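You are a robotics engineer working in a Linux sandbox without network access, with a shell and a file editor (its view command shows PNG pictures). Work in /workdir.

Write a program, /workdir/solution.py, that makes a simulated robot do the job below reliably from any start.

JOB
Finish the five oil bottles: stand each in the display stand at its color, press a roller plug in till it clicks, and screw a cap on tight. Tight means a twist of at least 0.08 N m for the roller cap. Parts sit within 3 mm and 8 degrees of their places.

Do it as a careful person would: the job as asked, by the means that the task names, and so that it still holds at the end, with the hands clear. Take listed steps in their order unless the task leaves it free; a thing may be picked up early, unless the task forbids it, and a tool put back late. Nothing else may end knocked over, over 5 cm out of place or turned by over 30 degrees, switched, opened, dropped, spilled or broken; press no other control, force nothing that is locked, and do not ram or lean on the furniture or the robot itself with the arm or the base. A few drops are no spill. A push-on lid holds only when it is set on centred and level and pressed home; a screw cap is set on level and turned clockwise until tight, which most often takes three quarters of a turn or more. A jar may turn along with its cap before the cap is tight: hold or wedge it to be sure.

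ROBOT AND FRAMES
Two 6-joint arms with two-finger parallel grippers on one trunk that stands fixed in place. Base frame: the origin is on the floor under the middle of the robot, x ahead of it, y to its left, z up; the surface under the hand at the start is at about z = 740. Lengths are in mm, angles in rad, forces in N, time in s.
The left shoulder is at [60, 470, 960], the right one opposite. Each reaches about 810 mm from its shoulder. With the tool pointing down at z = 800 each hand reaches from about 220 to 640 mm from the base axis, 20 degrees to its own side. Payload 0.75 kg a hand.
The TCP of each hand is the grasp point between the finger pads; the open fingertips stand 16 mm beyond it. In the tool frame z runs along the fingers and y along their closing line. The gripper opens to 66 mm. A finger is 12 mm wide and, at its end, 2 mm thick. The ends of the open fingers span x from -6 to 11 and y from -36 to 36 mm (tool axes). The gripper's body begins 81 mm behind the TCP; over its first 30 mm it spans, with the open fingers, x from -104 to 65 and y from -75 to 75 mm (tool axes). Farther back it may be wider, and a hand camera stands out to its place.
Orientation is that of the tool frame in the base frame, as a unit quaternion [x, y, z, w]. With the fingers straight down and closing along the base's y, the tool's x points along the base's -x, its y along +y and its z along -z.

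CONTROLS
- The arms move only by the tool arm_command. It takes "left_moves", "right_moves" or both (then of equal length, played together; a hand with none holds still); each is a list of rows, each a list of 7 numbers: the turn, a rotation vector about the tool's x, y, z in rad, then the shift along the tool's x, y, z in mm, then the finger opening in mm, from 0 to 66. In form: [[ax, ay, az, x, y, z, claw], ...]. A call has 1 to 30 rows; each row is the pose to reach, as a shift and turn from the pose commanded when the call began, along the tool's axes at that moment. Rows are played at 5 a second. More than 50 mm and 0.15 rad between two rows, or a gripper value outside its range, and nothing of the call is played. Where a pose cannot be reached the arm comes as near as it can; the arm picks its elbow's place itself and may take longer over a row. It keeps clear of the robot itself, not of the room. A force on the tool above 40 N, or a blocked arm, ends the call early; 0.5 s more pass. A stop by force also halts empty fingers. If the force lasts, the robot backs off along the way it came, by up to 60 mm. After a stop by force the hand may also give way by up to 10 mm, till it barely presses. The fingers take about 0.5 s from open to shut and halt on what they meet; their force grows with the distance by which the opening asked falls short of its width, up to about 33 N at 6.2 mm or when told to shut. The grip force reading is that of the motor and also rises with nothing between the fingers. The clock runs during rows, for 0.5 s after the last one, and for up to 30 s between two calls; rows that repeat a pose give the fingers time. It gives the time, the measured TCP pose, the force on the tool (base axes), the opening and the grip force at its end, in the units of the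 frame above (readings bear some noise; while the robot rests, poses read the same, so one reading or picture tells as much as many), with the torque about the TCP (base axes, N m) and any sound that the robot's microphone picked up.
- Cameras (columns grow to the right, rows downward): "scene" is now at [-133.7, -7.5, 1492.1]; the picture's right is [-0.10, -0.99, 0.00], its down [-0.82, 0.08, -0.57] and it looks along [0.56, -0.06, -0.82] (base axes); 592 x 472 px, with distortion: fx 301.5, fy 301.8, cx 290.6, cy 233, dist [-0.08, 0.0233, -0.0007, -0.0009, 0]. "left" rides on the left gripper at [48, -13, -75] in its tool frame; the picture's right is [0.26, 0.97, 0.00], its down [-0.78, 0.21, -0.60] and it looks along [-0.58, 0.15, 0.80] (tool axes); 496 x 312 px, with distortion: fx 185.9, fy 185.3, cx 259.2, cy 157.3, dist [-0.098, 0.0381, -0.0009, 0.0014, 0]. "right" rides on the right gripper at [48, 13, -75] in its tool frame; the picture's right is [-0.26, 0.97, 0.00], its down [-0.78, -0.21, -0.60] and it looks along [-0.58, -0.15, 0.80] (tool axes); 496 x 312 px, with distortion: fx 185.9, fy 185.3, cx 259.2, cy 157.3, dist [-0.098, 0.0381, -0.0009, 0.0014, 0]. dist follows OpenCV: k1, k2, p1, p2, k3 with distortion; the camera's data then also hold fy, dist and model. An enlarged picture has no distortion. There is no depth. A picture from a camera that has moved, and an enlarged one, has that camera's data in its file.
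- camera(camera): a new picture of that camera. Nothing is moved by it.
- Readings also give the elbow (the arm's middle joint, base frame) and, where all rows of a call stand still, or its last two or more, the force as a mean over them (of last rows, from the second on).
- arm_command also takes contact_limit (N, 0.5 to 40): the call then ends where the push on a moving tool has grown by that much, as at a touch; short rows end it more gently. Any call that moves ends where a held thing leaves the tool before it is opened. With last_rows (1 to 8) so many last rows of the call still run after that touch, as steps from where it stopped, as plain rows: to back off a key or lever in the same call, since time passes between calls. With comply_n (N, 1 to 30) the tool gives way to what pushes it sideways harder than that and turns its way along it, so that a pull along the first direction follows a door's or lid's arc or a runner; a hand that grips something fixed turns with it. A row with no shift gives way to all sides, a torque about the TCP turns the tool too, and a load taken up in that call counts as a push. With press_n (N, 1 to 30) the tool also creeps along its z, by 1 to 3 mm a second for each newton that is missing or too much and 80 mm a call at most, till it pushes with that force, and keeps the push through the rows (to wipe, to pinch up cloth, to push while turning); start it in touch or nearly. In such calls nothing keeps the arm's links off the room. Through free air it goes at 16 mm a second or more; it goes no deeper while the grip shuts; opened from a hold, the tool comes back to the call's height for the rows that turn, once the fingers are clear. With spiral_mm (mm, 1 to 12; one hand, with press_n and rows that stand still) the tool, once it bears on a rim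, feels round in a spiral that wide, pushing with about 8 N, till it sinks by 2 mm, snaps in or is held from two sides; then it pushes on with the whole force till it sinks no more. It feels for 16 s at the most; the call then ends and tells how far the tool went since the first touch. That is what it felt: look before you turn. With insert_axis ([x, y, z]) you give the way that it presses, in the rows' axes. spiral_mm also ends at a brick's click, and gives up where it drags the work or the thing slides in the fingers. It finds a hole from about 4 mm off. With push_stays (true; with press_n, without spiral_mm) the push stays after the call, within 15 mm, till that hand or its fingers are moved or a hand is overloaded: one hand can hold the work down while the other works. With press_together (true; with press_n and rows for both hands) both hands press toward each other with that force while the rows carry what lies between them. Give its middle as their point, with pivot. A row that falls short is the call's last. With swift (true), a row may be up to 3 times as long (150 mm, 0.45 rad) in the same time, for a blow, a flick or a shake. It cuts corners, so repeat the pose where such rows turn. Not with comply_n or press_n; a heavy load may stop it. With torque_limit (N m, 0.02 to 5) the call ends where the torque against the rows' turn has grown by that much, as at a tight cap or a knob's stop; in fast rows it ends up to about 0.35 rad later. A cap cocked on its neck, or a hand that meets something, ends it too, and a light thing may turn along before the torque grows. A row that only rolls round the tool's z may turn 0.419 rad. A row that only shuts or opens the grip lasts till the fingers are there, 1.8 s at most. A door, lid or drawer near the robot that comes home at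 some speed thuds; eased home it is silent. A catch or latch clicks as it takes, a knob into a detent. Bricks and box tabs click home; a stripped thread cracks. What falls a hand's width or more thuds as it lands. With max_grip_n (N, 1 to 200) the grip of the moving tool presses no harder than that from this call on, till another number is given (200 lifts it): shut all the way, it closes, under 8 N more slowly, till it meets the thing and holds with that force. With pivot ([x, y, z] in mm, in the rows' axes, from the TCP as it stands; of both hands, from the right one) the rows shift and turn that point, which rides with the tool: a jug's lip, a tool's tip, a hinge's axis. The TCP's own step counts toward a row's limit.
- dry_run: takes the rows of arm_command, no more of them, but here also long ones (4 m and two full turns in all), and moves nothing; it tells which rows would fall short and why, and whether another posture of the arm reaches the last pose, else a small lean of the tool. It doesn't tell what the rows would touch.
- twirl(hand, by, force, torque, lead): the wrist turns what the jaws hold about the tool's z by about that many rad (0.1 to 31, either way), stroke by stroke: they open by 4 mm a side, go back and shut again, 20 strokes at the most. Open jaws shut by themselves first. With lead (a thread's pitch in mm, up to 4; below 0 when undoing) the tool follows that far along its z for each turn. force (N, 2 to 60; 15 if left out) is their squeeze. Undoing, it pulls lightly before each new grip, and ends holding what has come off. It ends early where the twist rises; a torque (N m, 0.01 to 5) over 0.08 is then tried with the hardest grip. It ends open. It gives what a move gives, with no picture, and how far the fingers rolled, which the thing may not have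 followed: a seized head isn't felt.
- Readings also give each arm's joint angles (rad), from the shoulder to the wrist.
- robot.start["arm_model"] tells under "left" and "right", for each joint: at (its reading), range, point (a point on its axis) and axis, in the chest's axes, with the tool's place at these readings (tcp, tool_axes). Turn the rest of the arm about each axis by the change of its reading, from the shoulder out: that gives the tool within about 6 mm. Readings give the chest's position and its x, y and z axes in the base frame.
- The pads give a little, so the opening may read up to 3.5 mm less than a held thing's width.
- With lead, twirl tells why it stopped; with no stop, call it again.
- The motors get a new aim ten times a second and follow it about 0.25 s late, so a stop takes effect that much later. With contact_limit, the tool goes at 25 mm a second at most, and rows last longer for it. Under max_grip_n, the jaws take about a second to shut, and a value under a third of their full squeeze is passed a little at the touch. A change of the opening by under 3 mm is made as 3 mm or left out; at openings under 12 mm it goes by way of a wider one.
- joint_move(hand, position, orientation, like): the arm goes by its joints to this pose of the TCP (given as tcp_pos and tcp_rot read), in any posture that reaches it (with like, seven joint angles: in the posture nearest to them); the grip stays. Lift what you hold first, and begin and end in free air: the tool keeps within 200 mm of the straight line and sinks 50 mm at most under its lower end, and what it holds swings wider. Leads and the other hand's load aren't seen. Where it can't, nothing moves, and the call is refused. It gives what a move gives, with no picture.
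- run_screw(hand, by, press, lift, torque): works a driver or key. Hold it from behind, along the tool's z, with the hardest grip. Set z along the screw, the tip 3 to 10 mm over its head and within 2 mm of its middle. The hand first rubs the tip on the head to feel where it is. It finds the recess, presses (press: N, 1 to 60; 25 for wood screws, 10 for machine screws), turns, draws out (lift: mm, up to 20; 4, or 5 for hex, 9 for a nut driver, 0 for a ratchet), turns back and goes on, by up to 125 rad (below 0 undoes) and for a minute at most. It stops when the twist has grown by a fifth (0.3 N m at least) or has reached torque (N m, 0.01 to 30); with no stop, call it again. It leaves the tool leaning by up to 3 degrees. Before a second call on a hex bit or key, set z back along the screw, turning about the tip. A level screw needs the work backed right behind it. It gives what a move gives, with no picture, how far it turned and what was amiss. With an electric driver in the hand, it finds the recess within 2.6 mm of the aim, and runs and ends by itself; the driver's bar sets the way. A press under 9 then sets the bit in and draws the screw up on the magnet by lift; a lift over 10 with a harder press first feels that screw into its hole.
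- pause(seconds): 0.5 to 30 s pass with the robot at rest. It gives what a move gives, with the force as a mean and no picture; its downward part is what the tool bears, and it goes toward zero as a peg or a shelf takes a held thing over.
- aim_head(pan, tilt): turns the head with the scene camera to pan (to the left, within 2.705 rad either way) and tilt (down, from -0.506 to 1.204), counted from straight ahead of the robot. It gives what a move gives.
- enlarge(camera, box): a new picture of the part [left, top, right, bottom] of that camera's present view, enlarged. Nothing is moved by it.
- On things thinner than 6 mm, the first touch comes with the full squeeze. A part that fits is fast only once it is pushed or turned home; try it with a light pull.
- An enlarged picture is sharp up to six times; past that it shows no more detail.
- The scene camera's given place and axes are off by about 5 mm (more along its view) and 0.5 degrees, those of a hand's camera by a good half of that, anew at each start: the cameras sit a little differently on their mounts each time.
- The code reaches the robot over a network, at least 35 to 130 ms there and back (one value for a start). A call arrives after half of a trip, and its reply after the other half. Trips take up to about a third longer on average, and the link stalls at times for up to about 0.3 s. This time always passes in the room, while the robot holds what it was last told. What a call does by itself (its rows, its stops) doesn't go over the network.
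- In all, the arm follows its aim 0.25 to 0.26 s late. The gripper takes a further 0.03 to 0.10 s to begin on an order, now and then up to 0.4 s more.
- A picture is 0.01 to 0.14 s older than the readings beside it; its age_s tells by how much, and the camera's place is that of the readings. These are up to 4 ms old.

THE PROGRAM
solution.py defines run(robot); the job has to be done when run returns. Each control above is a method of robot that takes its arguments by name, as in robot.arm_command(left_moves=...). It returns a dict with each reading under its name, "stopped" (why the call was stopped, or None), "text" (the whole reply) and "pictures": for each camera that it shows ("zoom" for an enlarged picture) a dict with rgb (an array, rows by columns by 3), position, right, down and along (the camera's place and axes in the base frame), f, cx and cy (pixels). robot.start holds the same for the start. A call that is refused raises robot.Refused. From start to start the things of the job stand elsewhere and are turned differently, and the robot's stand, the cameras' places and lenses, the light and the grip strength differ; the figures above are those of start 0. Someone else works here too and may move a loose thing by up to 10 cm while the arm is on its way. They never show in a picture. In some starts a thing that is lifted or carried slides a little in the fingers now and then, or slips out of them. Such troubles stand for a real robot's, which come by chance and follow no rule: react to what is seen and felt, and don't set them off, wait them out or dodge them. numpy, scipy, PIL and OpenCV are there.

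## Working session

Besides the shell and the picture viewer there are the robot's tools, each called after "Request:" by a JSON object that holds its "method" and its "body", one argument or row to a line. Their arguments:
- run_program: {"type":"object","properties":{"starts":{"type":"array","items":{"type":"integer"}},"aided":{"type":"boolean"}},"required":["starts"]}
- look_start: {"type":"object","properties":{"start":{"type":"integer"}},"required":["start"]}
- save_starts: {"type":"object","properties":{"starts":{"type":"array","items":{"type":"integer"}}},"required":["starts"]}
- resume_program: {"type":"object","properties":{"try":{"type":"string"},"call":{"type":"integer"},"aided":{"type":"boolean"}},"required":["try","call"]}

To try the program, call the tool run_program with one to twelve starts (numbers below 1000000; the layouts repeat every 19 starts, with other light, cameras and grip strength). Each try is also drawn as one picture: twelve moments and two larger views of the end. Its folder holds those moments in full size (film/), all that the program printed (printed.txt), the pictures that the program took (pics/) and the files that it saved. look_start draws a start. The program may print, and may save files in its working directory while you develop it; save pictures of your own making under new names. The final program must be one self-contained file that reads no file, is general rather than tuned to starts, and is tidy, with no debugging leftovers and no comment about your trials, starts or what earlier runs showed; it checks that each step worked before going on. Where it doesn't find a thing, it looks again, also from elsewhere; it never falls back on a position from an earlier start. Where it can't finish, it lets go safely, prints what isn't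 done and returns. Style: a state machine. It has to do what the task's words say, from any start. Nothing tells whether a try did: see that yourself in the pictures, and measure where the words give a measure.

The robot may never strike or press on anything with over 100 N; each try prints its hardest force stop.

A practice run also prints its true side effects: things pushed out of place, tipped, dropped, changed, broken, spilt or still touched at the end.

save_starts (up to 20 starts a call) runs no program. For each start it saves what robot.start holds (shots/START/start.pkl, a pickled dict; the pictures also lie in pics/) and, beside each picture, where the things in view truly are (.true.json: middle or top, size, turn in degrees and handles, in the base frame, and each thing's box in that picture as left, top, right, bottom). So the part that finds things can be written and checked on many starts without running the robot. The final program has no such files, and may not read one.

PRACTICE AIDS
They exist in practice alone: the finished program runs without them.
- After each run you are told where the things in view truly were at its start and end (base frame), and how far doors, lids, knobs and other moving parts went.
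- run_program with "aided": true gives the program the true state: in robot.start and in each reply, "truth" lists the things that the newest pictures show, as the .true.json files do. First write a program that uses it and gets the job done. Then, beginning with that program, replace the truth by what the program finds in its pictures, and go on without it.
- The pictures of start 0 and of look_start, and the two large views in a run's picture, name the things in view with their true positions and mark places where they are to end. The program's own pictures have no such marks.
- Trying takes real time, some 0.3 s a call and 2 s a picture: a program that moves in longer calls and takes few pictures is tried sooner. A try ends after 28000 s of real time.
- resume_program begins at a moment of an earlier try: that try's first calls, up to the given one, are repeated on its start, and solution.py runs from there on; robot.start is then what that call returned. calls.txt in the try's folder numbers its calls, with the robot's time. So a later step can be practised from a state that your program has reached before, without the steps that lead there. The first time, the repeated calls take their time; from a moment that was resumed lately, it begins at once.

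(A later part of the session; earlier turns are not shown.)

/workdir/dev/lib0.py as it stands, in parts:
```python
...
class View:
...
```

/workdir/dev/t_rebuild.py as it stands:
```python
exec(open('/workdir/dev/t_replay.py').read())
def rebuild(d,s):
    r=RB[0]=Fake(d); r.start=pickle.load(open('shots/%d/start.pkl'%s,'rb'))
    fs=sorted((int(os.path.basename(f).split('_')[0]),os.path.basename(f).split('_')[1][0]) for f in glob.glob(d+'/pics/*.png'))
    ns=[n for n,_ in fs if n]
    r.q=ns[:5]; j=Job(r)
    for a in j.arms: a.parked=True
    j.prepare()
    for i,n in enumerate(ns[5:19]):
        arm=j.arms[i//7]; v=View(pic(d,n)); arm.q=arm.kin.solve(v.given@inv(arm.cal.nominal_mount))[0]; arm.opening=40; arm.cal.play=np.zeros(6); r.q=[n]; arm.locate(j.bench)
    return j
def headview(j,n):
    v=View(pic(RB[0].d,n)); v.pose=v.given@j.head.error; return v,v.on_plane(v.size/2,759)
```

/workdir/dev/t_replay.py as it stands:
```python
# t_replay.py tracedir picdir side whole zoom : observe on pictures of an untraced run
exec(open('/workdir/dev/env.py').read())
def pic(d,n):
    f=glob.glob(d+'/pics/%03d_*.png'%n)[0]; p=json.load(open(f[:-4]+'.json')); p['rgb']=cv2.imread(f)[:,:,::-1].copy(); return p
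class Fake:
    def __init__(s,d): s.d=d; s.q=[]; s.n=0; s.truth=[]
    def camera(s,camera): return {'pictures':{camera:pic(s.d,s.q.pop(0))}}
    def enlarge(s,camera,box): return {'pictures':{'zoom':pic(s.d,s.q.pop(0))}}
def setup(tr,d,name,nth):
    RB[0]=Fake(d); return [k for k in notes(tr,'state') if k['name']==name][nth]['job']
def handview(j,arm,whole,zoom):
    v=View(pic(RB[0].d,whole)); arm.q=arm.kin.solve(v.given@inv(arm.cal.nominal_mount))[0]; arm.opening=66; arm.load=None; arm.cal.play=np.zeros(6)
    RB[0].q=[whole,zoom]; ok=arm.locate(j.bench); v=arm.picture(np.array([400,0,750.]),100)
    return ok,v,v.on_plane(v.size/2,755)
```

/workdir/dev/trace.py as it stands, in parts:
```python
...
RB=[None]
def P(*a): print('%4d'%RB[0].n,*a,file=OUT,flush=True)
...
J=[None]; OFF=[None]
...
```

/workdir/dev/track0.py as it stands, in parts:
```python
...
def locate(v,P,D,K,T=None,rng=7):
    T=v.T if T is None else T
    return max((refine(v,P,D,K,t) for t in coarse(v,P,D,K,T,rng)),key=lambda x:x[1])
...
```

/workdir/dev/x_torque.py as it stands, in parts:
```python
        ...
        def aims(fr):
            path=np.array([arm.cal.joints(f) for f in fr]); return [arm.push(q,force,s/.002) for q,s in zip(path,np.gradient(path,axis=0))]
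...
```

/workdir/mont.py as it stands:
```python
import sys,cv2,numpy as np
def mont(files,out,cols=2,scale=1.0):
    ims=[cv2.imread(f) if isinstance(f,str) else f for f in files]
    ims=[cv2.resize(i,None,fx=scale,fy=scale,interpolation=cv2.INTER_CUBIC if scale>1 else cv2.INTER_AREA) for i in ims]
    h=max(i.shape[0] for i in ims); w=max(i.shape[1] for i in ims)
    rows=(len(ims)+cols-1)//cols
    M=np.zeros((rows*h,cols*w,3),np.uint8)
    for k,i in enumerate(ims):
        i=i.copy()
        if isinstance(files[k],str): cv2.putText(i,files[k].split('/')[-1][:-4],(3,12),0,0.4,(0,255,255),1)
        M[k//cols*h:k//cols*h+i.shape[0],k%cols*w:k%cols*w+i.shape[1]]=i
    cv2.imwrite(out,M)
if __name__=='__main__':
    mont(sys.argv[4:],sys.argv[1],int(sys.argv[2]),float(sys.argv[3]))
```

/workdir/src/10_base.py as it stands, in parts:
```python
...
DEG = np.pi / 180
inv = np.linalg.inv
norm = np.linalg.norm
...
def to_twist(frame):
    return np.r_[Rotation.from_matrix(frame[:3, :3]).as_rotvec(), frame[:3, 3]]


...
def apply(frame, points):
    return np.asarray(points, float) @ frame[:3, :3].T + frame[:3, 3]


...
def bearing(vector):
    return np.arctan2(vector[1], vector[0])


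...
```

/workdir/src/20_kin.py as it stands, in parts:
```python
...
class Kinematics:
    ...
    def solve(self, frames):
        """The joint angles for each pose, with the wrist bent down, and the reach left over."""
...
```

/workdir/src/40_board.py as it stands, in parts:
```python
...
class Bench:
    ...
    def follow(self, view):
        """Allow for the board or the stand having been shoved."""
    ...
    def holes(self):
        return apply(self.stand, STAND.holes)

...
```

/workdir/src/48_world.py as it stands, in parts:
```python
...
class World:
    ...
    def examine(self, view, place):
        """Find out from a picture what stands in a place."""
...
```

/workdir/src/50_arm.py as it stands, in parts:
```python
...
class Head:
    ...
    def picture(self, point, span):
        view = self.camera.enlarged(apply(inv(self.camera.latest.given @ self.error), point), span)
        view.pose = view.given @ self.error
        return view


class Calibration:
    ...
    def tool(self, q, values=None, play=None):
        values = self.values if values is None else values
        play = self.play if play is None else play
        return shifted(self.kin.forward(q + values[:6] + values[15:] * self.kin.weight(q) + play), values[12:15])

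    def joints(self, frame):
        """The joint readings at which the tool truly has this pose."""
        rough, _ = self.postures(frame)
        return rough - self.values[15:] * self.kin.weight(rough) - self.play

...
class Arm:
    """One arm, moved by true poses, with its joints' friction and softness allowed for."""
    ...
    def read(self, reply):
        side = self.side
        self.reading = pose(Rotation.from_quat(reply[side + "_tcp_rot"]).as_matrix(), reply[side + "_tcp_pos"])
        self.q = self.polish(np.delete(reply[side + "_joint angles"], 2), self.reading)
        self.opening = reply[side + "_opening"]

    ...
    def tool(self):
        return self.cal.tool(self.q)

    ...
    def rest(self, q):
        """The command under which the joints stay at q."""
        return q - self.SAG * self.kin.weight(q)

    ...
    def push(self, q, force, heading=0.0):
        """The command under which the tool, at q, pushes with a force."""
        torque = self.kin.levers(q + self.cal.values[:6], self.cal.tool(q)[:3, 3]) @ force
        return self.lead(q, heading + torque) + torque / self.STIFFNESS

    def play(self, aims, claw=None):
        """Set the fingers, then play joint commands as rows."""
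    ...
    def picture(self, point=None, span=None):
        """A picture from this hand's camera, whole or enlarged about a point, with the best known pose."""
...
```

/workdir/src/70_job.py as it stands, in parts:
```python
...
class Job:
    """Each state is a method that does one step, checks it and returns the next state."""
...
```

```bash
cd /workdir && cat > dev/t_241.py <<'E'
exec(open('/workdir/dev/t_rebuild.py').read())
d='runs/055_start241'
j=rebuild(d,241)
fs=sorted((int(os.path.basename(f).split('_')[0]),os.path.basename(f).split('_')[1][0]) for f in glob.glob(d+'/pics/*.png'))
want={762:4,781:4,812:0,843:0,857:0,869:0,872:0,875:1,878:2,881:3,884:4}
for n,k in fs:
    if n<60: continue
    if k=='z':
        p=json.load(open(glob.glob(d+'/pics/%03d_*.json'%n)[0]))
        if p['position'][2]>1300 and p['f']<900 and n>300: j.bench.follow(headview(j,n)[0])
        continue
    if k not in 'lr' or n<300: continue
    arm=j.arms[k=='r']; v=View(pic(d,n)); arm.q=arm.kin.solve(v.given@inv(arm.cal.nominal_mount))[0]; arm.opening=45; arm.cal.play=np.zeros(6); RB[0].q=[n]; ok=arm.locate(j.bench)
    if n+1 in want:
        RB[0].q=[n+1]; v=arm.picture(np.array([400,0,750.]),100); p=j.world.places[want[n+1]]; j.world.examine(v,p); print(n+1,ok,p.index,p.stage,round(p.gap,2),j.bench.holes()[p.index])
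E
timeout 550 python3 dev/t_241.py
```

```text
762 True 4 4 0.42 [503.0  76.9 757.0]
781 True 4 4 -0.08 [503.0  77.2 757.0]
812 True 0 2 -0.11 [ 497.9 -110.6  757.0]
843 True 0 4 0.53 [ 495.6 -111.7  757.0]
857 True 0 4 0.31 [ 495.6 -112.2  757.0]
869 True 0 4 0.02 [ 495.6 -112.2  757.0]
872 True 0 4 0.04 [ 495.6 -112.1  757.0]
875 True 1 4 -0.18 [497.1 -65.8 757.0]
878 True 2 4 -0.13 [499.1 -18.9 757.0]
881 True 3 4 -0.12 [500.7  27.8 757.0]
884 True 4 4 -0.1 [502.7  75.1 757.0]
```

```bash
cd /workdir && python3 dev/t_multi.py 2 055_251:225,226,247,248; cat dev/t_multi.py
```

```text
import cv2,numpy as np,sys,glob
ims=[]
for a in sys.argv[2:]:
    r,ns=a.split(':')
    for n in ns.split(','):
        im=cv2.resize(cv2.imread(glob.glob('runs/'+r.replace('_','_start')+'/pics/%03d_*.png'%int(n))[0]),(256,161),interpolation=cv2.INTER_AREA)
        t=r[4:]+':'+n
        cv2.putText(im,t,(3,14),0,.5,(0,0,0),3); cv2.putText(im,t,(3,14),0,.5,(0,255,255),1); ims.append(im)
c=int(sys.argv[1])
while len(ims)%c: ims.append(ims[0]*0)
cv2.imwrite('pics/show.png',np.vstack([np.hstack(ims[i:i+c]) for i in range(0,len(ims),c)]))
```

View /workdir/pics/show.png

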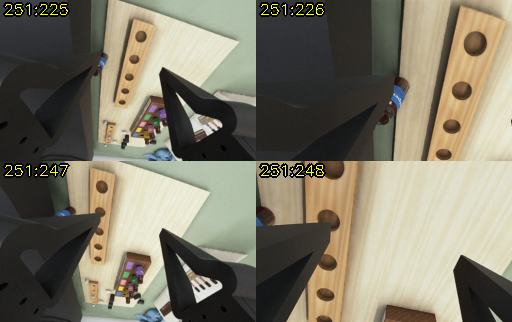

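```bash
cd /workdir && cat build.sh; cat dev/mkresume.py; ls dev; cat dev/trace*.py | head -150; cat src/20_kin.py
```

```text
#!/bin/bash
# build.sh [final | "python line appended to the traced build"]
cd /workdir
if [ "$1" = final ]; then cat src/*.py > solution.py; else cat src/*.py dev/trace.py > solution.py; echo "$1" >> solution.py; fi
python3 -m py_compile solution.py && wc -l solution.py
# mkresume.py dir state nth [extra.py] : builds solution.py that resumes at that state
exec(open('/workdir/dev/env.py').read())
L=[(n,kw) for n,name,kw,r in loadlog(sys.argv[1]) if name=='note:state' and loads(kw)['name']==sys.argv[2]]
n,b=[x for x in L if x[0]>=int(sys.argv[3])][0]
os.system('./build.sh ""')
open('solution.py','a').write('RESUME=%r\n'%base64.b64encode(b)+(open(sys.argv[4]).read() if len(sys.argv)>4 else ''))
print('call',n,len(b))
a_loc.py
b_bundle.py
c_err.py
cal1.py
caldata.py
e1.py
e10.py
e11.py
e12.py
e13.py
e2.py
e3.py
e4.py
e5.py
e6.py
e7.py
e8.py
e9.py
ed.py
env.py
exp.py
kin0.py
lib0.py
log.py
mkresume.py
t_241.py
t_calls.py
t_cand.py
t_cand2.py
t_depth.py
t_drift.py
t_err.py
t_ex.py
t_ex2.py
t_ex3.py
t_exerr.py
t_files.py
t_find.py
t_fit.py
t_fol.py
t_follow.py
t_head.py
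t_hue.py
t_lag.py
t_lag2.py
t_moved.py
t_multi.py
t_noise.py
t_noise2.py
t_noise3.py
t_obs.py
t_oor.py
t_pics.py
t_plan.py
t_press.py
t_prof.py
t_rebuild.py
t_replay.py
t_rows.py
t_seek.py
t_show.py
t_spin.py
t_stat.py
t_stick2.py
t_swing.py
trace.py
track0.py
x_drift.py
x_fresh.py
x_stick.py
x_torque.py
import pickle, time, traceback, io, base64, zlib
np.set_printoptions(precision=1,suppress=True,linewidth=220,floatmode='fixed')
OUT=open('out.txt','w')
RB=[None]
def P(*a): print('%4d'%RB[0].n,*a,file=OUT,flush=True)
_SH={'BODY':BODY,'BOTTLE':BOTTLE,'PLUG':PLUG,'CAP':CAP,'PLUGGED':PLUGGED,'CAPPED':CAPPED}
def shname(s): return [k for k,v in _SH.items() if v is s][0]
class Pk(pickle.Pickler):
    def persistent_id(self,o):
        if isinstance(o,Shape): return shname(o)
        if isinstance(o,type) and globals().get(o.__name__) is o and o is not Rotation: return o.__name__
        if o is RB[0]: return 'ROBOT'
class Up(pickle.Unpickler):
    def persistent_load(self,k): return RB[0] if k=='ROBOT' else globals()[k]
def dumps(o):
    f=io.BytesIO(); Pk(f).dump(o); return zlib.compress(f.getvalue())
def loads(b): return Up(io.BytesIO(zlib.decompress(b))).load()
View.__getstate__=lambda s:{k:v for k,v in vars(s).items() if k!='image'}
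class Logged:
    def __init__(self, robot):
        self._r=robot; self.start=robot.start; self.Refused=robot.Refused; self.n=0; self.truth=[]; self.t=0; self.board=None
        self._f=open('log.pkl','wb'); self._put('start',{},robot.start)
    def _put(self,name,kw,r):
        d={k:v for k,v in r.items() if k!='pictures'}
        d['pictures']={c:{k:v for k,v in p.items() if k!='rgb'} for c,p in r.get('pictures',{}).items()}
        pickle.dump((self.n,name,kw,d),self._f); self._f.flush()
    def note(self,tag,**kw):
        pickle.dump((self.n,'note:'+tag,dumps(kw),{}),self._f); self._f.flush()
    def __getattr__(self,name):
        def call(**kw):
            self.n+=1
            try: r=getattr(self._r,name)(**kw)
            except self.Refused as e:
                self._put(name,kw,{'refused':str(e)}); raise
            if r.get('pictures'): self.truth=r.get('truth',[])
            for t in r.get('truth',[])+self.start.get('truth',[]):
                if self.board is None and ('stand' in t['name'] or 'board' in t['name']): self.board=planar(t['centre'][0]-45*('stand' in t['name']),t['centre'][1],0,749)
            if self.board is not None and J[0] and J[0].bench and OFF[0] is None: OFF[0]=self.board@inv(J[0].bench.board)
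            self.t=r.get('time_s',self.t)
            if name=='arm_command':
                x=' | '.join(l for l in r['text'].split('\n') if not l.startswith(('left_','right_','chest','head','time_s','truth','left joints','right joints','stops so far')))
                if x.strip(): P('      !',x[:260])
            self._put(name,kw,r); return r
        return call
def err(shape,frame,gap=0):
    part={PLUGGED:BOTTLE,CAPPED:BOTTLE}.get(shape,shape); c=Thing(part,frame).centre
    ts=[t for t in RB[0].truth if t['name'].endswith(part.name)]
    if not ts or not J[0].bench or OFF[0] is None: return ''
    c=apply(OFF[0],c); t=min(ts,key=lambda t:norm(c-t['centre']))
    return 'err %s tilt %d/%.0f'%(c-t['centre'],t['tilt'],np.arccos(np.clip(frame[2,2],-1,1))/DEG)
J=[None]; OFF=[None]
def wrapm(cls,name,after,before=None):
    f=getattr(cls,name)
    def g(*a,**k):
        if before: before(*a,**k)
        r=f(*a,**k); after(r,*a,**k); return r
    g.__name__=name; setattr(cls,name,g)
wrapm(View,'__init__',lambda r,s,p:setattr(s,'n',RB[0].n if RB[0] else 0))
def desc(t): return '%s%s %d,%d%s %.2f%s'%(t.shape.name[0],'' if t.place is None else t.place,*t.centre[:2],'S' if t.axis[2]>.7 else 'U' if t.upright else 'L%d'%(bearing(t.axis)/DEG),t.score,'/%.1f'%t.heading if t.shape is CAP else '')
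def _ob(w,v,near,*a): RB[0].note('observe',world=w,view=v,near=near); w._was={t:desc(t) for t in w.loose}
def _oa(r,w,v,near,*a):
    was=w._was; del w._was
    P('   obs',*[('=' if t in was else '+')+desc(t)+';' for t in w.loose if was.get(t)!=desc(t)],*['-'+d+';' for t,d in was.items() if t not in w.loose])
def install():
    global refine,seek
    wrapm(World,'observe',_oa,_ob)
    wrapm(World,'examine',lambda r,w,v,p:P('   examine',p.index,'stage',p.stage,'gap %.1f'%p.gap,stack(w,p)),lambda w,v,p:RB[0].note('examine',world=w,view=v,index=p.index))
    def traced(f):
      def g(view,bench,shape,frame,spread,*a,**k):
        import sys
        F,fit=f(view,bench,shape,frame,spread,*a,**k); who=sys._getframe(1).f_code.co_name
        if who=='measure': who=sys._getframe(2).f_code.co_name
        if who in('<listcomp>','<genexpr>'): who=sys._getframe(2).f_code.co_name
        if who in('grasp','check_load','seat','sticks'):
            RB[0].note(who,view=view,bench=bench,shape=shape,frame=frame,result=F,spread=spread,reach=2.5)
            P('   fit',who,'share %.2f/%d'%(fit.share,fit.matches),fit.values[:2]/DEG,(inv(frame)@F)[:3,3],err(shape,F))
        return F,fit
      return g
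    refine=traced(refine)
    wrapm(Arm,'locate',lambda r,a,b:None if r else P('   no locate'),lambda a,b:RB[0].note('locate',arm=a,bench=b) if len(a.cal.sightings)<8 else None)
    wrapm(Bench,'follow',lambda r,b,v:P('   follow',*[to_twist(inv(o)@n)[[3,4,2]]*[1,1,57] for o,n in zip(vars(b).pop('_o'),(b.board,b.stand))]),lambda b,v:vars(b).update(_o=(b.board,b.stand)))
    wrapm(Arm,'press',lambda r,a,*f:P('   press',r,'sank %s'%((a.tool-a._t0)[:3,3]),'steps',RB[0].n-a._n0-1),lambda a,*f:vars(a).update(_t0=a.tool,_n0=RB[0].n))
    wrapm(Arm,'line',lambda r,a,F,sp,*c:P('      line',(a.tool-F)[:3,3]) if sp<26 else None)
    wrapm(Arm,'lead',lambda r,a,q,h:vars(a).update(_lead=(q,np.clip(h,-1,1),r)))
    def lagnote(r,a,aims,*c,**k):
        if len(aims) and aims[-1] is a._lead[2]: RB[0].note('lag',side=a.side,goal=a._lead[0],heading=a._lead[1],aim=aims[-1],q=a.q,q0=a._q0,w=a.kin.weight(a.q),rows=len(aims),load=bool(a.load))
    wrapm(Arm,'play',lagnote,lambda a,*c,**k:vars(a).update(_q0=a.q))
    for name in [k for k in STATES if hasattr(Job,k)]:
        def mk(name,f):
            def g(j):
                RB[0].note('state',name=name,job=j,off=OFF[0]) if name not in('choose',) else None
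                x=''
                if name in('approach','grasp'):
                    m=j.move; x='%s -> %s %s cost %.1f lean %.0f skew %.0f open %.0f'%(desc(m.thing),'shelf '+desc(m.shelf) if m.shelf else m.place.index,m.take.arm.side,m.cost,np.arccos(-m.take.frame[:3,2]@m.thing.axis)/DEG,np.arcsin(np.clip(m.take.frame[:3,1]@m.thing.axis,-1,1))/DEG,m.take.opening)
                if name=='carry': x='opening %.1f'%j.arm.opening
                if name!='choose': P(name.upper(),'t%d'%RB[0].t,x)
                if STOP and STOP(j,name): return None
                try: r=f(j)
                except (Trouble,RB[0].Refused) as e: P('TROUBLE',e); raise
                if name=='prepare':
                    P('   board',j.bench.board[:3,3],[p.colour[0].round() for p in j.world.places])
                if name=='calibrate': [P('   cal',len(a.cal.sightings),a.cal.values[:6]/DEG,a.cal.values[9:15]) for a in j.arms]
                if name in('screw','tighten'): P('   by',j.arm.side,'lean %.0f cost %.1f open %.0f'%(np.arccos(-j.way.frame[2,2])/DEG,j.way.cost,j.way.opening))
                return r
            g.__name__=name; return g
        setattr(Job,name,mk(name,getattr(Job,name)))
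def stack(w,p):
    if OFF[0] is None: return ''
    h=apply(OFF[0],w.bench.holes()[p.index]); ts={t['name'].split()[-1]:t for t in RB[0].truth if norm(h[:2]-t['centre'][:2])<15 or 'stand' in t['name']}
    return ' '.join('%s %s t%d'%(k,(np.array(t['centre'])-(0 if k=='stand' else h*[1,1,0])),t['tilt']) for k,t in ts.items())+(' rel %d'%((ts['cap']['yaw']-ts['bottle']['yaw']+180)%360-180) if 'cap' in ts and 'bottle' in ts else '')
STATES='prepare calibrate survey search choose approach grasp carry shelve insert check press_home screw tighten review recover finish'.split()
STOP=None; RESUME=None
def run(robot):
    RB[0]=robot=Logged(robot); install(); t0=time.process_time()
    try:
        if RESUME:
            d=loads(base64.b64decode(RESUME)); j=J[0]=d['job']; OFF[0]=d['off']
            j.prepare=getattr(j,d['name']); st=j.prepare
            def first():
                del j.prepare; return st
            j.prepare=first; j.run()
        else:
            J[0]=Job(robot); J[0].run()
    except Exception: P(traceback.format_exc()); raise
    P('END',[p.stage for p in J[0].world.places],'t%d cpu %d'%(robot.t,time.process_time()-t0))


# -------------------------------------------------------------- kinematics

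class Kinematics:
    """Waist, shoulder, elbow and a spherical wrist."""

    UPPER_ARM = np.array([60.0, 0.0, 300.0])
    FOREARM = 300.0
    HAND = 199.5

    def __init__(self, model, chest):
        self.shoulder = np.add(chest, model["point"][1])
        self.sense = np.sign(model["axis"][0][2])
        self.low, self.high = np.delete(np.array(model["range"]), 2, 0).T

    def chain(self, q):
        """The tool's pose, and a point and the axis of each joint."""
        waist = turn(2, self.sense * q[0])
        upper = waist @ turn(1, q[1])
        fore = upper @ turn(1, q[2])
        rolled = fore @ turn(2, self.sense * q[3])
        tool = rolled @ turn(1, q[4]) @ turn(2, self.sense * q[5])
        elbow = self.shoulder + upper @ self.UPPER_ARM
        wrist = elbow + fore[:, 2] * self.FOREARM
        points = np.array([self.shoulder, self.shoulder, elbow, wrist, wrist, wrist])
        axes = np.array([UP * self.sense, waist[:, 1], waist[:, 1],
                         fore[:, 2] * self.sense, rolled[:, 1], tool[:, 2] * self.sense])
        return pose(tool, wrist + tool[:, 2] * self.HAND), points, axes

    def forward(self, q):
        return self.chain(q)[0]

    def levers(self, q, point):
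        """Joint torques in N m for each newton of a force at the point."""
        _, points, axes = self.chain(q)
        return np.cross(axes, point - points) / 1000

    def weight(self, q):
        """Joint torques in N m from the arm's own weight."""
        tool, points, axes = self.chain(q)
        links = ((1, 8.8, 0.3 * points[1] + 0.7 * points[2]), (2, 6.9, (points[2] + points[3]) / 2),
                 (5, 8.8, points[3] + 90 * tool[:3, 2]))
        return sum(-load * np.cross(axes, centre - points)[:, 2] * (np.arange(6) <= last)
                   for last, load, centre in links) / 1000

    def solve(self, frames):
        """The joint angles for each pose, with the wrist bent down, and the reach left over."""
        wrist = frames[..., :3, 3] - self.HAND * frames[..., :3, 2] - self.shoulder
        upper, span = norm(self.UPPER_ARM), norm(wrist, axis=-1)
        bend = np.arccos(np.clip((span ** 2 - upper ** 2 - self.FOREARM ** 2) / (2 * upper * self.FOREARM), -1, 1))
        crank = np.arctan2(self.UPPER_ARM[0], self.UPPER_ARM[2])
        waist = np.arctan2(wrist[..., 1], wrist[..., 0])
        shoulder = (np.arccos(wrist[..., 2] / span) - crank
                    - np.arctan2(self.FOREARM * np.sin(bend), upper + self.FOREARM * np.cos(bend)))
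        elbow = bend + crank
        rest = np.swapaxes(turn(2, waist) @ turn(1, shoulder + elbow), -1, -2) @ frames[..., :3, :3]
        roll = np.arctan2(rest[..., 1, 2], rest[..., 0, 2])
        pitch = np.arccos(np.clip(rest[..., 2, 2], -1, 1))
        spin = np.arctan2(rest[..., 2, 1], -rest[..., 2, 0])
        q = np.stack([self.sense * waist, shoulder, elbow, self.sense * roll, pitch, self.sense * spin], -1)
        return q, upper + self.FOREARM - span

    def strain(self, q, reach):
        """The cost of postures near full stretch, a straight wrist or the end of a joint's range."""
        slack = np.minimum(q - self.low, self.high - q).min(-1)
        cost = (penalty(reach, 50, 16) + penalty(slack, 0.25, 0.08) + penalty(q[..., 2], 2.5, 2.8)
                + penalty(abs(q[..., 3]), 1.4, 1.9) + penalty(q[..., 4], 0.55, 0.3))
        return np.where((reach > 8) & (slack > 0.03) & (q[..., 4] > 0.2), cost, np.inf)
```

```bash
cd /workdir && cat dev/x_torque.py; grep -l "TORQ\|tq" runs/*/out.txt | head; cat dev/env.py; python3 - <<'E'
import pickle
f=open('/workdir/runs/053_start213/log.pkl','rb')
k=0
while True:
    try: n,name,kw,r=pickle.load(f)
    except EOFError: break
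    if n in (514,519) and name=='arm_command': print(r['text'][:1500]); print({a:b for a,b in r.items() if a.startswith('right')})
E
```

```text
def tighten(self):
    for p in self.world.places: p.shape=p.bottle.shape
    for a in self.arms: a.squeeze=200; a.adrift=False; a.cal.values[14]-=1.6; [s.update(camera=shifted(s['camera'],-1.6*UP)) or s.pop('at') for s in a.cal.sightings]
    def yaw():
        self.arm.picture(); h=apply(OFF[0],self.bench.holes()[self.place.index]); ts={t['name'].split()[-1]:t for t in RB[0].truth if norm(h[:2]-t['centre'][:2])<25 or 'stand' in t['name']}
        return [(k[0],t['yaw'],t['tilt']) if k!='stand' else (t['centre'],t['tilt']) for k,t in ts.items() if k!='plug']
    for a1,a2,down,side,claw in ((0,0,0,0,35),(6,4,11,2,0),(6,4,11,2,0),(6,4,11,2,0),(0,0,11,0,0),(0,0,22,0,0),(8,7,11,2,0),(6,8,20,2,0)):
        arc=self.come_to(CAP,range(3,6)); cap=self.topmost(CAP); arm=self.arm
        f0=arc[0]@pose(None,[2.5,0,0]); arc=[about(cap.centre,turn(2,-a))@f0 for a in np.arange(13)*4*DEG]; arm.line(f0,20)
        aside = arc[len(arc) // 2][:3, 1] * arm.kin.sense
        hinge, foot = np.cross(UP, aside) * DEG, self.world.bottle(self.place).at(BOTTLE.rim / 2)
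        cants = [about(foot, tilt(a1 * share * hinge)) @ about(cap.at(25), tilt(a2 * share * hinge)) for share in np.linspace(0, 1, 5)]
        force=-down*UP+side*aside
        def aims(fr):
            path=np.array([arm.cal.joints(f) for f in fr]); return [arm.push(q,force,s/.002) for q,s in zip(path,np.gradient(path,axis=0))]
        arm.play(aims([c@arc[0] for c in cants]),claw); y0=yaw(); T=[]
        for a in aims([cants[-1]@f for f in arc])[1:]:
            arm.play([a]); T.append(round(1000*arm.reading[:3,2]@arm.reply[arm.side+'_ft_torque']))
        P('TORQUE',a1,a2,down,side,claw,T,y0,yaw())
        arm.play(aims([c@arc[-1] for c in cants[::-1]])); arm.relax(); self.release()
    self.inspect(self.place)
Job.tighten=tighten
runs/032_start62/out.txt
runs/033_start62/out.txt
import glob,sys,os
sys.path.insert(0,'/workdir'); sys.path.insert(0,'/workdir/dev')
from lib0 import loadlog,loadpic,picmap
from mont import mont
import pickle,json
for f in sorted(glob.glob('/workdir/src/*.py')): exec(compile(open(f).read(),f,'exec'))
np.set_printoptions(precision=2,suppress=True,linewidth=220)
def Tof(r,h): return pose(Rotation.from_quat(r[h+'_tcp_rot']).as_matrix(),r[h+'_tcp_pos'])
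def series(d,h='right'):
    lg=loadlog(d); st=lg[0][3]; kin=Kinematics(st['arm_model'][h],st['chest position']); c=Tof(st,h); out=[]
    class A: pass
    a=A(); a.kin=kin
    for n,name,kw,r in lg:
        if 'refused' in r: continue
        if name=='joint_move' and kw['hand']==h: c=pose(Rotation.from_quat(kw['orientation']).as_matrix(),kw['position'])
        elif name=='arm_command' and h+'_moves' in kw: c=c@to_pose(np.array(kw[h+'_moves'][-1]))
        else: continue
        q=Arm.polish(a,np.delete(r[h+'_joint angles'],2),Tof(r,h))
        if r['stopped']: c=Tof(r,h)
        out.append(dict(n=n,name=name,kw=kw,r=r,c=c,q=q,a=kin.nearest(c,q),T=Tof(r,h)))
    return kin,out
def draw(view,bench,things,im=None,col=(0,255,0),k=1):
    if im is None: im=cv2.resize(view.image[...,::-1].astype(np.uint8),None,fx=k,fy=k,interpolation=cv2.INTER_CUBIC)
    for t in things:
        for p in visible_edges(view,bench,t.shape,t.frame,max(.7,3/k/view.scale(t.centre)))[1]:
            p=np.rint((p+.5)*k-.5).astype(int); im[p[1],p[0]]=col
    return im
def truething(t):
    sh=[s for s in PARTS if t['name'].endswith(s.name)]
    if not sh: return None
    sh=sh[0]; c=np.array(t['centre'],float)
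    o=Thing(sh,lying(sh,c,(t['yaw']+(90 if sh is BOTTLE else -90))*DEG) if t['tilt']>45 else pose(None,c-UP*sh.length/2)); o.name=t['name']; return o
def survey_data(d):
    lg=loadlog(d); T={}
    for n,name,kw,r in lg:
        for t in r.get('truth',[]): T[(t['name'],tuple(np.round(np.array(t['centre'])/8)))]=t
    c=[t['centre'] for t in T.values() if 'board' in t['name']][0]
    things=[x for x in map(truething,T.values()) if x]
    zs=[View(loadpic(d,n)) for n,name,kw,r in lg if name=='enlarge']
    full=[View(loadpic(d,n)) for n,name,kw,r in lg if name=='camera' and kw['camera']=='scene'][0]
    return Bench(planar(c[0],c[1],0,749)),things,full,zs
exec(open('/workdir/dev/trace.py').read().replace("open('out.txt','w')","sys.stdout"))
def notes(d,*tags):
    for n,name,kw,r in loadlog(d):
        if name.startswith('note:') and name[5:] in tags:
            k=loads(kw); k['n']=n; k['tag']=name[5:]; k['dir']=d
            if 'view' in k: k['view'].image=loadpic(d,k['view'].n)['rgb'].astype(np.float32)
            yield k
def label(im,s):
    cv2.putText(im,s,(3,16),0,.55,(0,0,0),3); cv2.putText(im,s,(3,16),0,.55,(0,255,255),1); return im
def truths(d):
    lg=loadlog(d); off=[k['off'] for k in notes(d,'state') if k['off'] is not None][0]
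    out={}
    for n,name,kw,r in lg:
        if r.get('pictures'):
            out[n]=[t for t in map(truething,r.get('truth',[])) if t]
            for t in out[n]: t.frame=inv(off)@t.frame
    return out
Place.clicked=True
```

```bash
cd /workdir && grep -h TORQUE runs/032_start62/out.txt runs/033_start62/out.txt | cut -c1-330; python3 - <<'E'
import pickle
f=open('/workdir/runs/053_start213/log.pkl','rb')
k=0
while True:
    try: n,name,kw,r=pickle.load(f)
    except EOFError: break
    if n in (514,) and name=='arm_command': print(r['text'][:1500]); print({a:b for a,b in r.items() if a.startswith('right')})
E
ls runs/053_start213
```

```text
   6 TORQUE 6 4 11 2 lim 0.08 ran [0.21, -0.45, 0.0] [-0.19, -0.11, 0.05] [10.7, 12.6, 19.2] [('bottle', -32.0, 7), ('cap', 104.0, 7), ('plug', 85.0, 7), [432.0, -160.0, 763.0]]
  14 TORQUE 8 7 11 2 lim 0.08 ran [0.28, -0.46, -0.05] [-0.12, -0.01, 0.25] [9.6, 9.0, 18.3] [('bottle', -36.0, 9), ('cap', 71.0, 10), ('plug', 82.0, 9), [433.0, -160.0, 764.0]]
  22 TORQUE 6 4 18 2 lim 0.08 ran [0.21, -0.38, -0.1] [0.15, -0.23, 0.14] [1.8, 3.8, 20.2] [('bottle', -57.0, 7), ('cap', 44.0, 7), ('plug', 60.0, 7), [434.0, -159.0, 763.0]]
  19 TORQUE 0 0 0 0 35 [17, 7, -18, 15, 25, -55, -43, -52, -55, -37, 1, -36] [('b', -29.0, 0), ('c', 148.0, 0), ([432.0, -160.0, 763.0], 0)] [('b', -29.0, 0), ('c', 148.0, 0), ([432.0, -160.0, 763.0], 0)]
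  41 TORQUE 6 4 11 2 0 [-3, -62, -64, -51, -55, -65, -23, -43, -7, -28, -26, -44] [('b', -29.0, 7), ('c', 151.0, 7), ([432.0, -160.0, 763.0], 0)] [('b', -34.0, 7), ('c', 105.0, 7), ([432.0, -160.0, 763.0], 0)]
  63 TORQUE 6 4 11 2 0 [-12, -15, 23, -11, -74, -62, -94, -106, -84, -83, -120, -139] [('b', -33.0, 7), ('c', 107.0, 7), ([432.0, -160.0, 763.0], 0)] [('b', -39.0, 7), ('c', 72.0, 7), ([432.0, -160.0, 763.0], 0)]
  85 TORQUE 6 4 11 2 0 [-26, -73, -216, -168, -146, -143, -161, -112, -123, -218, -219, -275] [('b', -37.0, 7), ('c', 74.0, 7), ([432.0, -160.0, 763.0], 0)] [('b', -61.0, 7), ('c', 39.0, 7), ([433.0, -160.0, 763.0], 0)]
 107 TORQUE 0 0 11 0 0 [-98, -46, -66, -108, -59, -66, -69, -68, -106, -19, -95, -63] [('b', -62.0, 0), ('c', 39.0, 0), ([433.0, -160.0, 763.0], 0)] [('b', -100.0, 0), ('c', 1.0, 0), ([433.0, -161.0, 763.0], 0)]
 129 TORQUE 0 0 22 0 0 [-50, -99, -97, -138, -167, -120, -129, -103, -112, -122, -151, -141] [('b', -94.0, 2), ('c', 7.0, 2), ([433.0, -161.0, 763.0], 0)] [('b', -132.0, 3), ('c', -31.0, 3), ([432.0, -161.0, 763.0], 0)]
 151 TORQUE 8 7 11 2 0 [-129, -208, -266, -238, -202, -208, -288, -246, -260, -229, -178, -219] [('b', -128.0, 7), ('c', -28.0, 7), ([432.0, -161.0, 763.0], 0)] [('b', -166.0, 8), ('c', -66.0, 8), ([432.0, -162.0, 763.0], 0)]
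 173 TORQUE 6 8 20 2 0 [-61, -186, -170, -218, -204, -149, -212, -189, -237, -214, -228, -197] [('b', -163.0, 6), ('c', -63.0, 6), ([435.0, -159.0, 763.0], 0)] [('b', 155.0, 7), ('c', -104.0, 7), ([435.0, -160.0, 763.0], 0)]
calls.txt
film.png
log.pkl
out.txt
printed.txt
solution.py
```

```bash
cd /workdir && cat > dev/x_wedge.py <<'E'
_st=Job.strokes; _tw=Arm.twist; _rd=Arm.read; W=[0]
def _read(a,reply): a.reply=reply; _rd(a,reply)
Arm.read=_read
def yaws(j):
    j.arm.picture(); h=apply(OFF[0],j.bench.holes()[j.place.index]); ts={t['name'].split()[-1]:t for t in RB[0].truth if norm(h[:2]-t['centre'][:2])<20}
    b,c=ts.get('bottle'),ts.get('cap')
    return 'b%d t%d z%d rel%d'%(b['yaw'],b['tilt'],b['centre'][2],(c['yaw']-b['yaw']+180)%360-180) if b and c else '?'
def _strokes(j,arc,path,force,spare):
    W[0]=spare>0; P('   strokes place',j.place.index,j.arm.side,'WEDGE' if W[0] else '','lean %.0f'%(np.arccos(-arc[0][2,2])/DEG),'h %.0f > %.0f'%(bearing(-arc[0][:3,0])/DEG,bearing(-arc[-1][:3,0])/DEG),'gap %.2f'%j.place.gap,yaws(j)); _st(j,arc,path,force,spare)
def _twist(a,frames,force):
    if not W[0]: return _tw(a,frames,force)
    path=np.array([a.cal.joints(f) for f in frames]); aims=[a.push(q,force,s/.002) for q,s in zip(path,np.gradient(path,axis=0))]
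    a.play(aims[:1]+aims[:-5]+aims[-6:-5]*2,claw=0); t=np.array(a.reply[a.side+'_ft_torque']); f=np.array(a.reply[a.side+'_wrist_force']); y=yaws(J[0])
    lag=(aims[-6]-a.q)*1000
    P('      tw',y,'tz %.0f'%(1000*a.reading[:3,2]@t),'tup %.0f'%(1000*t[2]),'lag',lag,'f',a.tool[:3,:3].T@f,'off',frames[-6][:3,:3].T@(a.tool-frames[-6])[:3,3],'open %.1f grip %.0f'%(a.opening,a.reply[a.side+'_grip_force']))
    a.play(aims[-5:]+aims[-1:]+[a.rest(path[-1])]*2)
Job.strokes=_strokes; Arm.twist=_twist
E
./build.sh "$(cat dev/x_wedge.py)"
```

```text
2049 solution.py
```

Request:
{"method": "run_program", "body": {
  "starts": [241,242],
  "aided": true
}}

```text
start 241: the program ran to its end; ended at 1869 s after 820 calls; force stops 0; side effects: none; picture: runs/057_start241/film.png
truly, at the start (base frame, mm): lavender blend bottle middle [367.0, 121.0, 787.0], turned 0.0 degrees; mint blend bottle middle [376.0, 344.0, 750.0], turned -180.0 degrees; rose blend bottle middle [393.0, 29.0, 783.0], turned -92.0 degrees; lemon blend bottle middle [314.0, 249.0, 783.0], turned 108.0 degrees; juniper blend bottle middle [283.0, 152.0, 774.0], turned 17.0 degrees; roller plug middle [384.0, -102.0, 756.0], turned 46.0 degrees; roller cap middle [437.0, -185.0, 765.0], turned 0.0 degrees; roller plug middle [409.0, -137.0, 756.0], turned 109.0 degrees; roller cap middle [437.0, -235.0, 765.0], turned 0.0 degrees; roller plug middle [403.0, -195.0, 756.0], turned -15.0 degrees; roller cap middle [437.0, -285.0, 765.0], turned 0.0 degrees; roller plug middle [352.0, -235.0, 765.0], turned 0.0 degrees; roller cap middle [540.0, -182.0, 759.0], turned -172.0 degrees; roller plug middle [385.0, -352.0, 747.0], turned -87.0 degrees; roller cap middle [633.0,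 -312.0, 750.0], turned 144.0 degrees; bottling board middle [437.0, -10.0, 752.0], turned -90.0 degrees
truly, at the end (base frame, mm): lavender blend bottle middle [485.0, 84.0, 791.0], turned -59.0 degrees; mint blend bottle middle [483.0, 38.0, 791.0], turned -30.0 degrees; rose blend bottle middle [482.0, -10.0, 791.0], turned -132.0 degrees; lemon blend bottle middle [481.0, -57.0, 791.0], turned -151.0 degrees; juniper blend bottle middle [479.0, -104.0, 791.0], turned -102.0 degrees; roller cap middle [483.0, 38.0, 829.0], turned -134.0 degrees; roller cap middle [482.0, -10.0, 829.0], turned -111.0 degrees; roller cap middle [481.0, -57.0, 829.0], turned -15.0 degrees; roller cap middle [485.0, 84.0, 829.0], turned 66.0 degrees; roller cap middle [479.0, -104.0, 829.0], turned 72.0 degrees
All five bottles stand at their colours, plugged and capped.

start 242: the program ran to its end; ended at 2003 s after 939 calls; force stops 0; side effects: none; picture: runs/057_start242/film.png
truly, at the start (base frame, mm): lavender blend bottle middle [423.0, 75.0, 783.0], turned 24.0 degrees; mint blend bottle middle [480.0, 251.0, 783.0], turned -81.0 degrees; rose blend bottle middle [420.0, -27.0, 783.0], turned -114.0 degrees; lemon blend bottle middle [383.0, 151.0, 774.0], turned 166.0 degrees; juniper blend bottle middle [424.0, 112.0, 783.0], turned 104.0 degrees; roller plug middle [463.0, -99.0, 756.0], turned -51.0 degrees; roller cap middle [537.0, -235.0, 765.0], turned 0.0 degrees; roller plug middle [372.0, -156.0, 747.0], turned 112.0 degrees; roller cap middle [498.0, -283.0, 759.0], turned 132.0 degrees; roller plug middle [409.0, -237.0, 756.0], turned 67.0 degrees; roller cap middle [525.0, -414.0, 750.0], turned -157.0 degrees; roller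 plug middle [403.0, -269.0, 756.0], turned 1.0 degrees; roller cap middle [607.0, -235.0, 765.0], turned 0.0 degrees; roller plug middle [359.0, -339.0, 747.0], turned -168.0 degrees; roller cap middle [599.0, -274.0, 759.0], turned 50.0 degrees; bottling board middle [537.0, -60.0, 752.0], turned -90.0 degrees
truly, at the end (base frame, mm): lavender blend bottle middle [574.0, 31.0, 791.0], turned -13.0 degrees; mint blend bottle middle [574.0, -15.0, 791.0], turned -61.0 degrees; rose blend bottle middle [573.0, -63.0, 791.0], turned -33.0 degrees; lemon blend bottle middle [573.0, -109.0, 791.0], turned 92.0 degrees; juniper blend bottle middle [573.0, -157.0, 791.0], turned -9.0 degrees; roller cap middle [574.0, 31.0, 829.0], turned -175.0 degrees; roller cap middle [573.0, -109.0, 829.0], turned 54.0 degrees; roller cap middle [574.0, -15.0, 829.0], turned 32.0 degrees; roller cap middle [573.0, -62.0, 829.0], turned -80.0 degrees; roller cap middle [573.0, -157.0, 829.0], turned 46.0 degrees
insert: the bottle has tipped between the fingers
All five bottles stand at their colours, plugged and capped.
```

```bash
cd /workdir; for d in runs/056_start*; do echo $d; grep -E "strokes|  tw |TROUBLE" $d/out.txt | cut -c1-200; done
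```

```text
runs/056_start*grep: runs/056_start*/out.txt: No such file or directory
```

```bash
cd /workdir && for d in runs/057_start*; do echo $d; grep -E "strokes|  tw |TROUBLE" $d/out.txt | cut -c1-200 | sed 's/  */ /g'; done
```

```text
runs/057_start241
 414 strokes place 2 right lean 32 h 90 > 0 gap 5.22 b-81 t0 z791 rel22
 447 strokes place 2 right WEDGE lean 24 h 70 > 30 gap 0.11 b-113 t0 z791 rel56
 450 tw b-116 t7 z792 rel21 tz 132 tup 120 lag [11.3 17.6 6.4 6.4 -1.2 -1.6] f [ 4.8 -11.3 -13.7] off [0.1 0.2 2.3] open 21.1 grip 33
 455 tw b-128 t8 z792 rel21 tz -34 tup 300 lag [11.3 15.1 0.1 11.3 5.2 6.9] f [ 4.6 -10.5 -12.8] off [1.9 0.2 4.9] open 20.6 grip 33
 492 strokes place 3 left lean 32 h 10 > -100 gap 5.33 b55 t0 z791 rel-104
 520 strokes place 3 left WEDGE lean 24 h -40 > -80 gap 0.13 b-17 t0 z791 rel-83
 522 tw b-20 t7 z792 rel-104 tz -94 tup 70 lag [ 7.4 18.6 3.5 0.5 5.6 -10.3] f [ 5.8 -2.9 -15.7] off [0.7 0.8 2.6] open 20.6 grip 34
 527 tw b-27 t8 z792 rel-105 tz -185 tup 130 lag [ 10.5 18.5 -2.9 -0.2 10.7 -11.9] f [ 6.1 -2.1 -16.0] off [3.1 1.4 3.9] open 21.1 grip 33
 560 strokes place 1 right lean 32 h 110 > -20 gap 5.19 b-96 t0 z791 rel136
 572 strokes place 1 right lean 32 h 110 > -20 gap 4.26 b-102 t0 z791 rel12
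 584 strokes place 1 right lean 32 h 110 > -20 gap 3.32 b-107 t0 z791 rel-114
 597 strokes place 1 right lean 32 h 110 > -20 gap 2.42 b-112 t0 z791 rel123
 612 strokes place 1 right WEDGE lean 12 h 60 > 20 gap 0.64 b-127 t0 z791 rel-122
 614 tw b-127 t7 z792 rel-163 tz 23 tup 180 lag [ 8.9 20.0 -2.8 9.3 6.3 0.0] f [ 6.7 -11.4 -12.8] off [0.3 1.2 2.0] open 20.9 grip 34
 619 tw b-128 t7 z792 rel154 tz -2 tup 190 lag [ 9.8 18.8 5.0 8.4 2.6 2.0] f [ 8.2 -12.1 -13.0] off [-1.3 1.0 0.7] open 20.4 grip 33
 625 tw b-138 t7 z792 rel136 tz -52 tup 230 lag [ 9.3 13.0 8.5 7.6 -2.6 7.3] f [ 8.4 -12.9 -11.9] off [0.3 1.3 2.9] open 20.9 grip 33
 630 tw b-150 t8 z792 rel136 tz -9 tup 120 lag [10.1 12.5 6.0 3.9 -0.8 6.0] f [ 2.6 -8.0 -10.3] off [1.0 1.6 4.0] open 20.2 grip 33
 680 strokes place 4 left lean 24 h 30 > -110 gap 5.32 b-15 t0 z791 rel125
 701 strokes place 4 left WEDGE lean 12 h -0 > -40 gap 0.38 b-48 t0 z791 rel174
 703 tw b-51 t8 z792 rel140 tz -40 tup -30 lag [ 5.8 23.0 7.1 13.8 2.6 -4.4] f [ -3.8 5.3 -16.7] off [0.5 0.3 2.1] open 20.9 grip 33
 708 tw b-57 t8 z792 rel125 tz -116 tup 30 lag [ 5.7 19.0 11.6 12.6 1.3 -10.8] f [ -4.8 4.9 -16.2] off [ 0.2 -0.2 3.0] open 20.2 grip 33
 713 tw b-60 t8 z792 rel124 tz -50 tup -30 lag [ 5.4 11.6 14.8 13.2 -4.0 -2.8] f [ -5.6 4.6 -13.2] off [ 1.7 -0.8 6.1] open 20.2 grip 33
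 759 strokes place 0 right lean 0 h 100 > -120 gap 5.24 b-55 t0 z791 rel174
 781 strokes place 0 right WEDGE lean 12 h 10 > -30 gap 0.45 b-74 t0 z791 rel-110
 783 tw b-78 t7 z792 rel-143 tz 45 tup 120 lag [ 5.6 16.0 -0.7 4.1 0.6 0.3] f [ -0.1 -19.2 -7.6] off [1.6 1.7 1.3] open 20.9 grip 33
 788 tw b-80 t8 z792 rel-166 tz 34 tup 80 lag [ 6.1 22.6 -13.6 3.1 11.4 -1.2] f [ -3.5 -8.8 -10.4] off [1.4 1.9 1.4] open 20.2 grip 33
 793 tw b-87 t8 z792 rel174 tz -140 tup 280 lag [ 3.5 18.1 -5.7 7.2 1.5 10.6] f [ -0.4 -21.8 -7.7] off [2.2 1.4 1.2] open 20.4 grip 32
 798 tw b-105 t8 z792 rel175 tz -60 tup 100 lag [ 5.4 12.6 1.6 1.6 -1.2 4.4] f [ -4.8 -2.5 -12.9] off [2.6 1.9 2.5] open 20.9 grip 33
runs/057_start242
 132 TROUBLE the bottle has tipped between the fingers
 459 strokes place 3 right lean 46 h 70 > 10 gap 5.26 b7 t0 z791 rel93
 515 strokes place 3 right WEDGE lean 40 h 60 > 20 gap 0.28 b-38 t0 z791 rel145
 517 tw b-39 t7 z792 rel100 tz 193 tup 270 lag [ 9.6 16.4 9.3 12.1 -0.1 -1.9] f [ 1.6 -12.8 -14.9] off [1.5 1.5 2.7] open 20.4 grip 28
 523 tw b-48 t7 z792 rel93 tz 221 tup 240 lag [ 11.4 22.7 -2.1 14.8 7.9 -10.4] f [ -0.4 -11.5 -13.4] off [1.2 0.4 2.4] open 20.8 grip 28
 529 tw b-60 t7 z792 rel93 tz 98 tup 250 lag [10.5 19.1 2.4 11.7 4.5 -2.2] f [-7.6 -5.8 -6.5] off [2.2 1.2 3.0] open 21.0 grip 28
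 564 strokes place 4 left lean 40 h -10 > -70 gap 5.33 b82 t0 z791 rel-163
 609 strokes place 4 left WEDGE lean 40 h -20 > -60 gap -0.01 b3 t0 z791 rel-144
 613 tw b-3 t7 z792 rel-163 tz -20 tup 20 lag [ 4.1 15.5 11.2 2.6 7.7 -13.1] f [ -2.9 0.1 -12.8] off [-0.0 -0.9 4.0] open 20.4 grip 28
 618 tw b-13 t7 z792 rel-163 tz -81 tup 70 lag [ 4.1 22.3 -5.0 2.8 20.6 -19.1] f [ 2.6 -1.4 -16.3] off [ 1.3 -1.2 3.5] open 20.6 grip 28
 651 strokes place 2 right lean 40 h 80 > 40 gap 5.20 b37 t0 z791 rel-47
 732 strokes place 2 right WEDGE lean 40 h 80 > 40 gap -0.01 b-18 t0 z791 rel-29
 734 tw b-22 t8 z792 rel-46 tz 224 tup 230 lag [12.4 21.0 14.7 0.5 9.3 -4.2] f [-11.5 -5.3 -5.5] off [ 4.1 -0.2 3.4] open 20.2 grip 28
 739 tw b-32 t8 z792 rel-48 tz 210 tup 140 lag [ 13.1 22.6 16.4 -12.2 11.5 12.2] f [-13.3 -3.6 -4.1] off [2.5 0.1 2.7] open 20.8 grip 28
 785 strokes place 1 right lean 32 h 80 > -10 gap 5.11 b128 t0 z791 rel-38
 823 strokes place 1 right WEDGE lean 24 h 60 > 20 gap 0.08 b95 t0 z791 rel-4
 826 tw b95 t8 z792 rel-37 tz 121 tup 220 lag [ 9.0 24.0 -9.3 15.0 9.8 -5.4] f [ 4.1 -9.6 -13.0] off [1.3 0.5 2.1] open 20.4 grip 28
 832 tw b91 t8 z792 rel-38 tz 133 tup 200 lag [11.5 21.4 -9.7 8.1 10.3 -2.7] f [ 4.9 -10.3 -12.0] off [2.7 0.3 3.9] open 20.4 grip 28
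 878 strokes place 0 right lean 32 h 90 > -30 gap 5.21 b35 t0 z791 rel54
 909 strokes place 0 right WEDGE lean 24 h 20 > -20 gap 0.11 b1 t0 z791 rel92
 911 tw b-2 t8 z792 rel55 tz 151 tup 190 lag [ 5.1 27.7 -17.0 14.2 6.0 -3.8] f [ 0.9 -19.0 -9.6] off [ 1.8 0.6 -0.2] open 20.4 grip 28
 917 tw b-12 t8 z792 rel54 tz 115 tup 200 lag [ 7.2 27.3 -16.7 11.5 7.9 -2.5] f [ 1.3 -19.0 -9.9] off [1.4 0.5 0.6] open 20.8 grip 28
```

```bash
cd /workdir && python3 - <<'E'
s=open('dev/t_241.py').read()
s=s.replace("ok=arm.locate(j.bench)\n","b0=j.bench.stand; arm.opening=35 if n in (851,864,830,836) else 45; ok=arm.locate(j.bench)\n    if n>815: print(n,ok,to_twist(inv(b0)@j.bench.stand)[[3,4,2]]*[1,1,57])\n").replace("n<300: continue","n<640: continue").replace("n>300","n>560")
open('dev/t_241b.py','w').write(s)
E
timeout 550 python3 dev/t_241b.py;  python3 dev/t_multi.py 2 055_241:846,851,860,864
```

```text
762 True 4 4 0.42 [502.9  76.8 757.0]
781 True 4 4 -0.1 [502.8  77.1 757.0]
812 True 0 2 -0.08 [ 497.8 -110.4  757.0]
818 True [-0.9 -0.5 -0.5]
821 True [-0.1 -0.3 -0.0]
830 True [-0.3  0.2 -0.1]
836 True [-0.1  0.0  0.0]
842 True [-0.1 -0.0  0.0]
843 True 0 4 0.52 [ 495.4 -111.5  757.0]
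846 True [ 0.3 -0.5 -0.1]
851 False [-0.0  0.0  0.0]
856 True [-0.2  0.1  0.0]
857 True 0 4 0.3 [ 495.4 -111.9  757.0]
860 True [ 0.2 -0.3 -0.0]
864 False [ 0.0 -0.0  0.0]
868 True [-0.2  0.3  0.0]
869 True 0 4 0.01 [ 495.4 -112.0  757.0]
871 True [0.0 0.1 0.0]
872 True 0 4 0.04 [ 495.4 -111.9  757.0]
874 True [-0.1 -0.8 -0.0]
875 True 1 4 -0.18 [496.9 -65.7 757.0]
877 True [ 0.2 -0.0 -0.0]
878 True 2 4 -0.13 [498.8 -18.8 757.0]
880 True [-0.0 -0.2 -0.0]
881 True 3 4 -0.12 [500.5  27.9 757.0]
883 True [0.2 0.3 0.0]
884 True 4 4 -0.1 [502.5  75.2 757.0]
```

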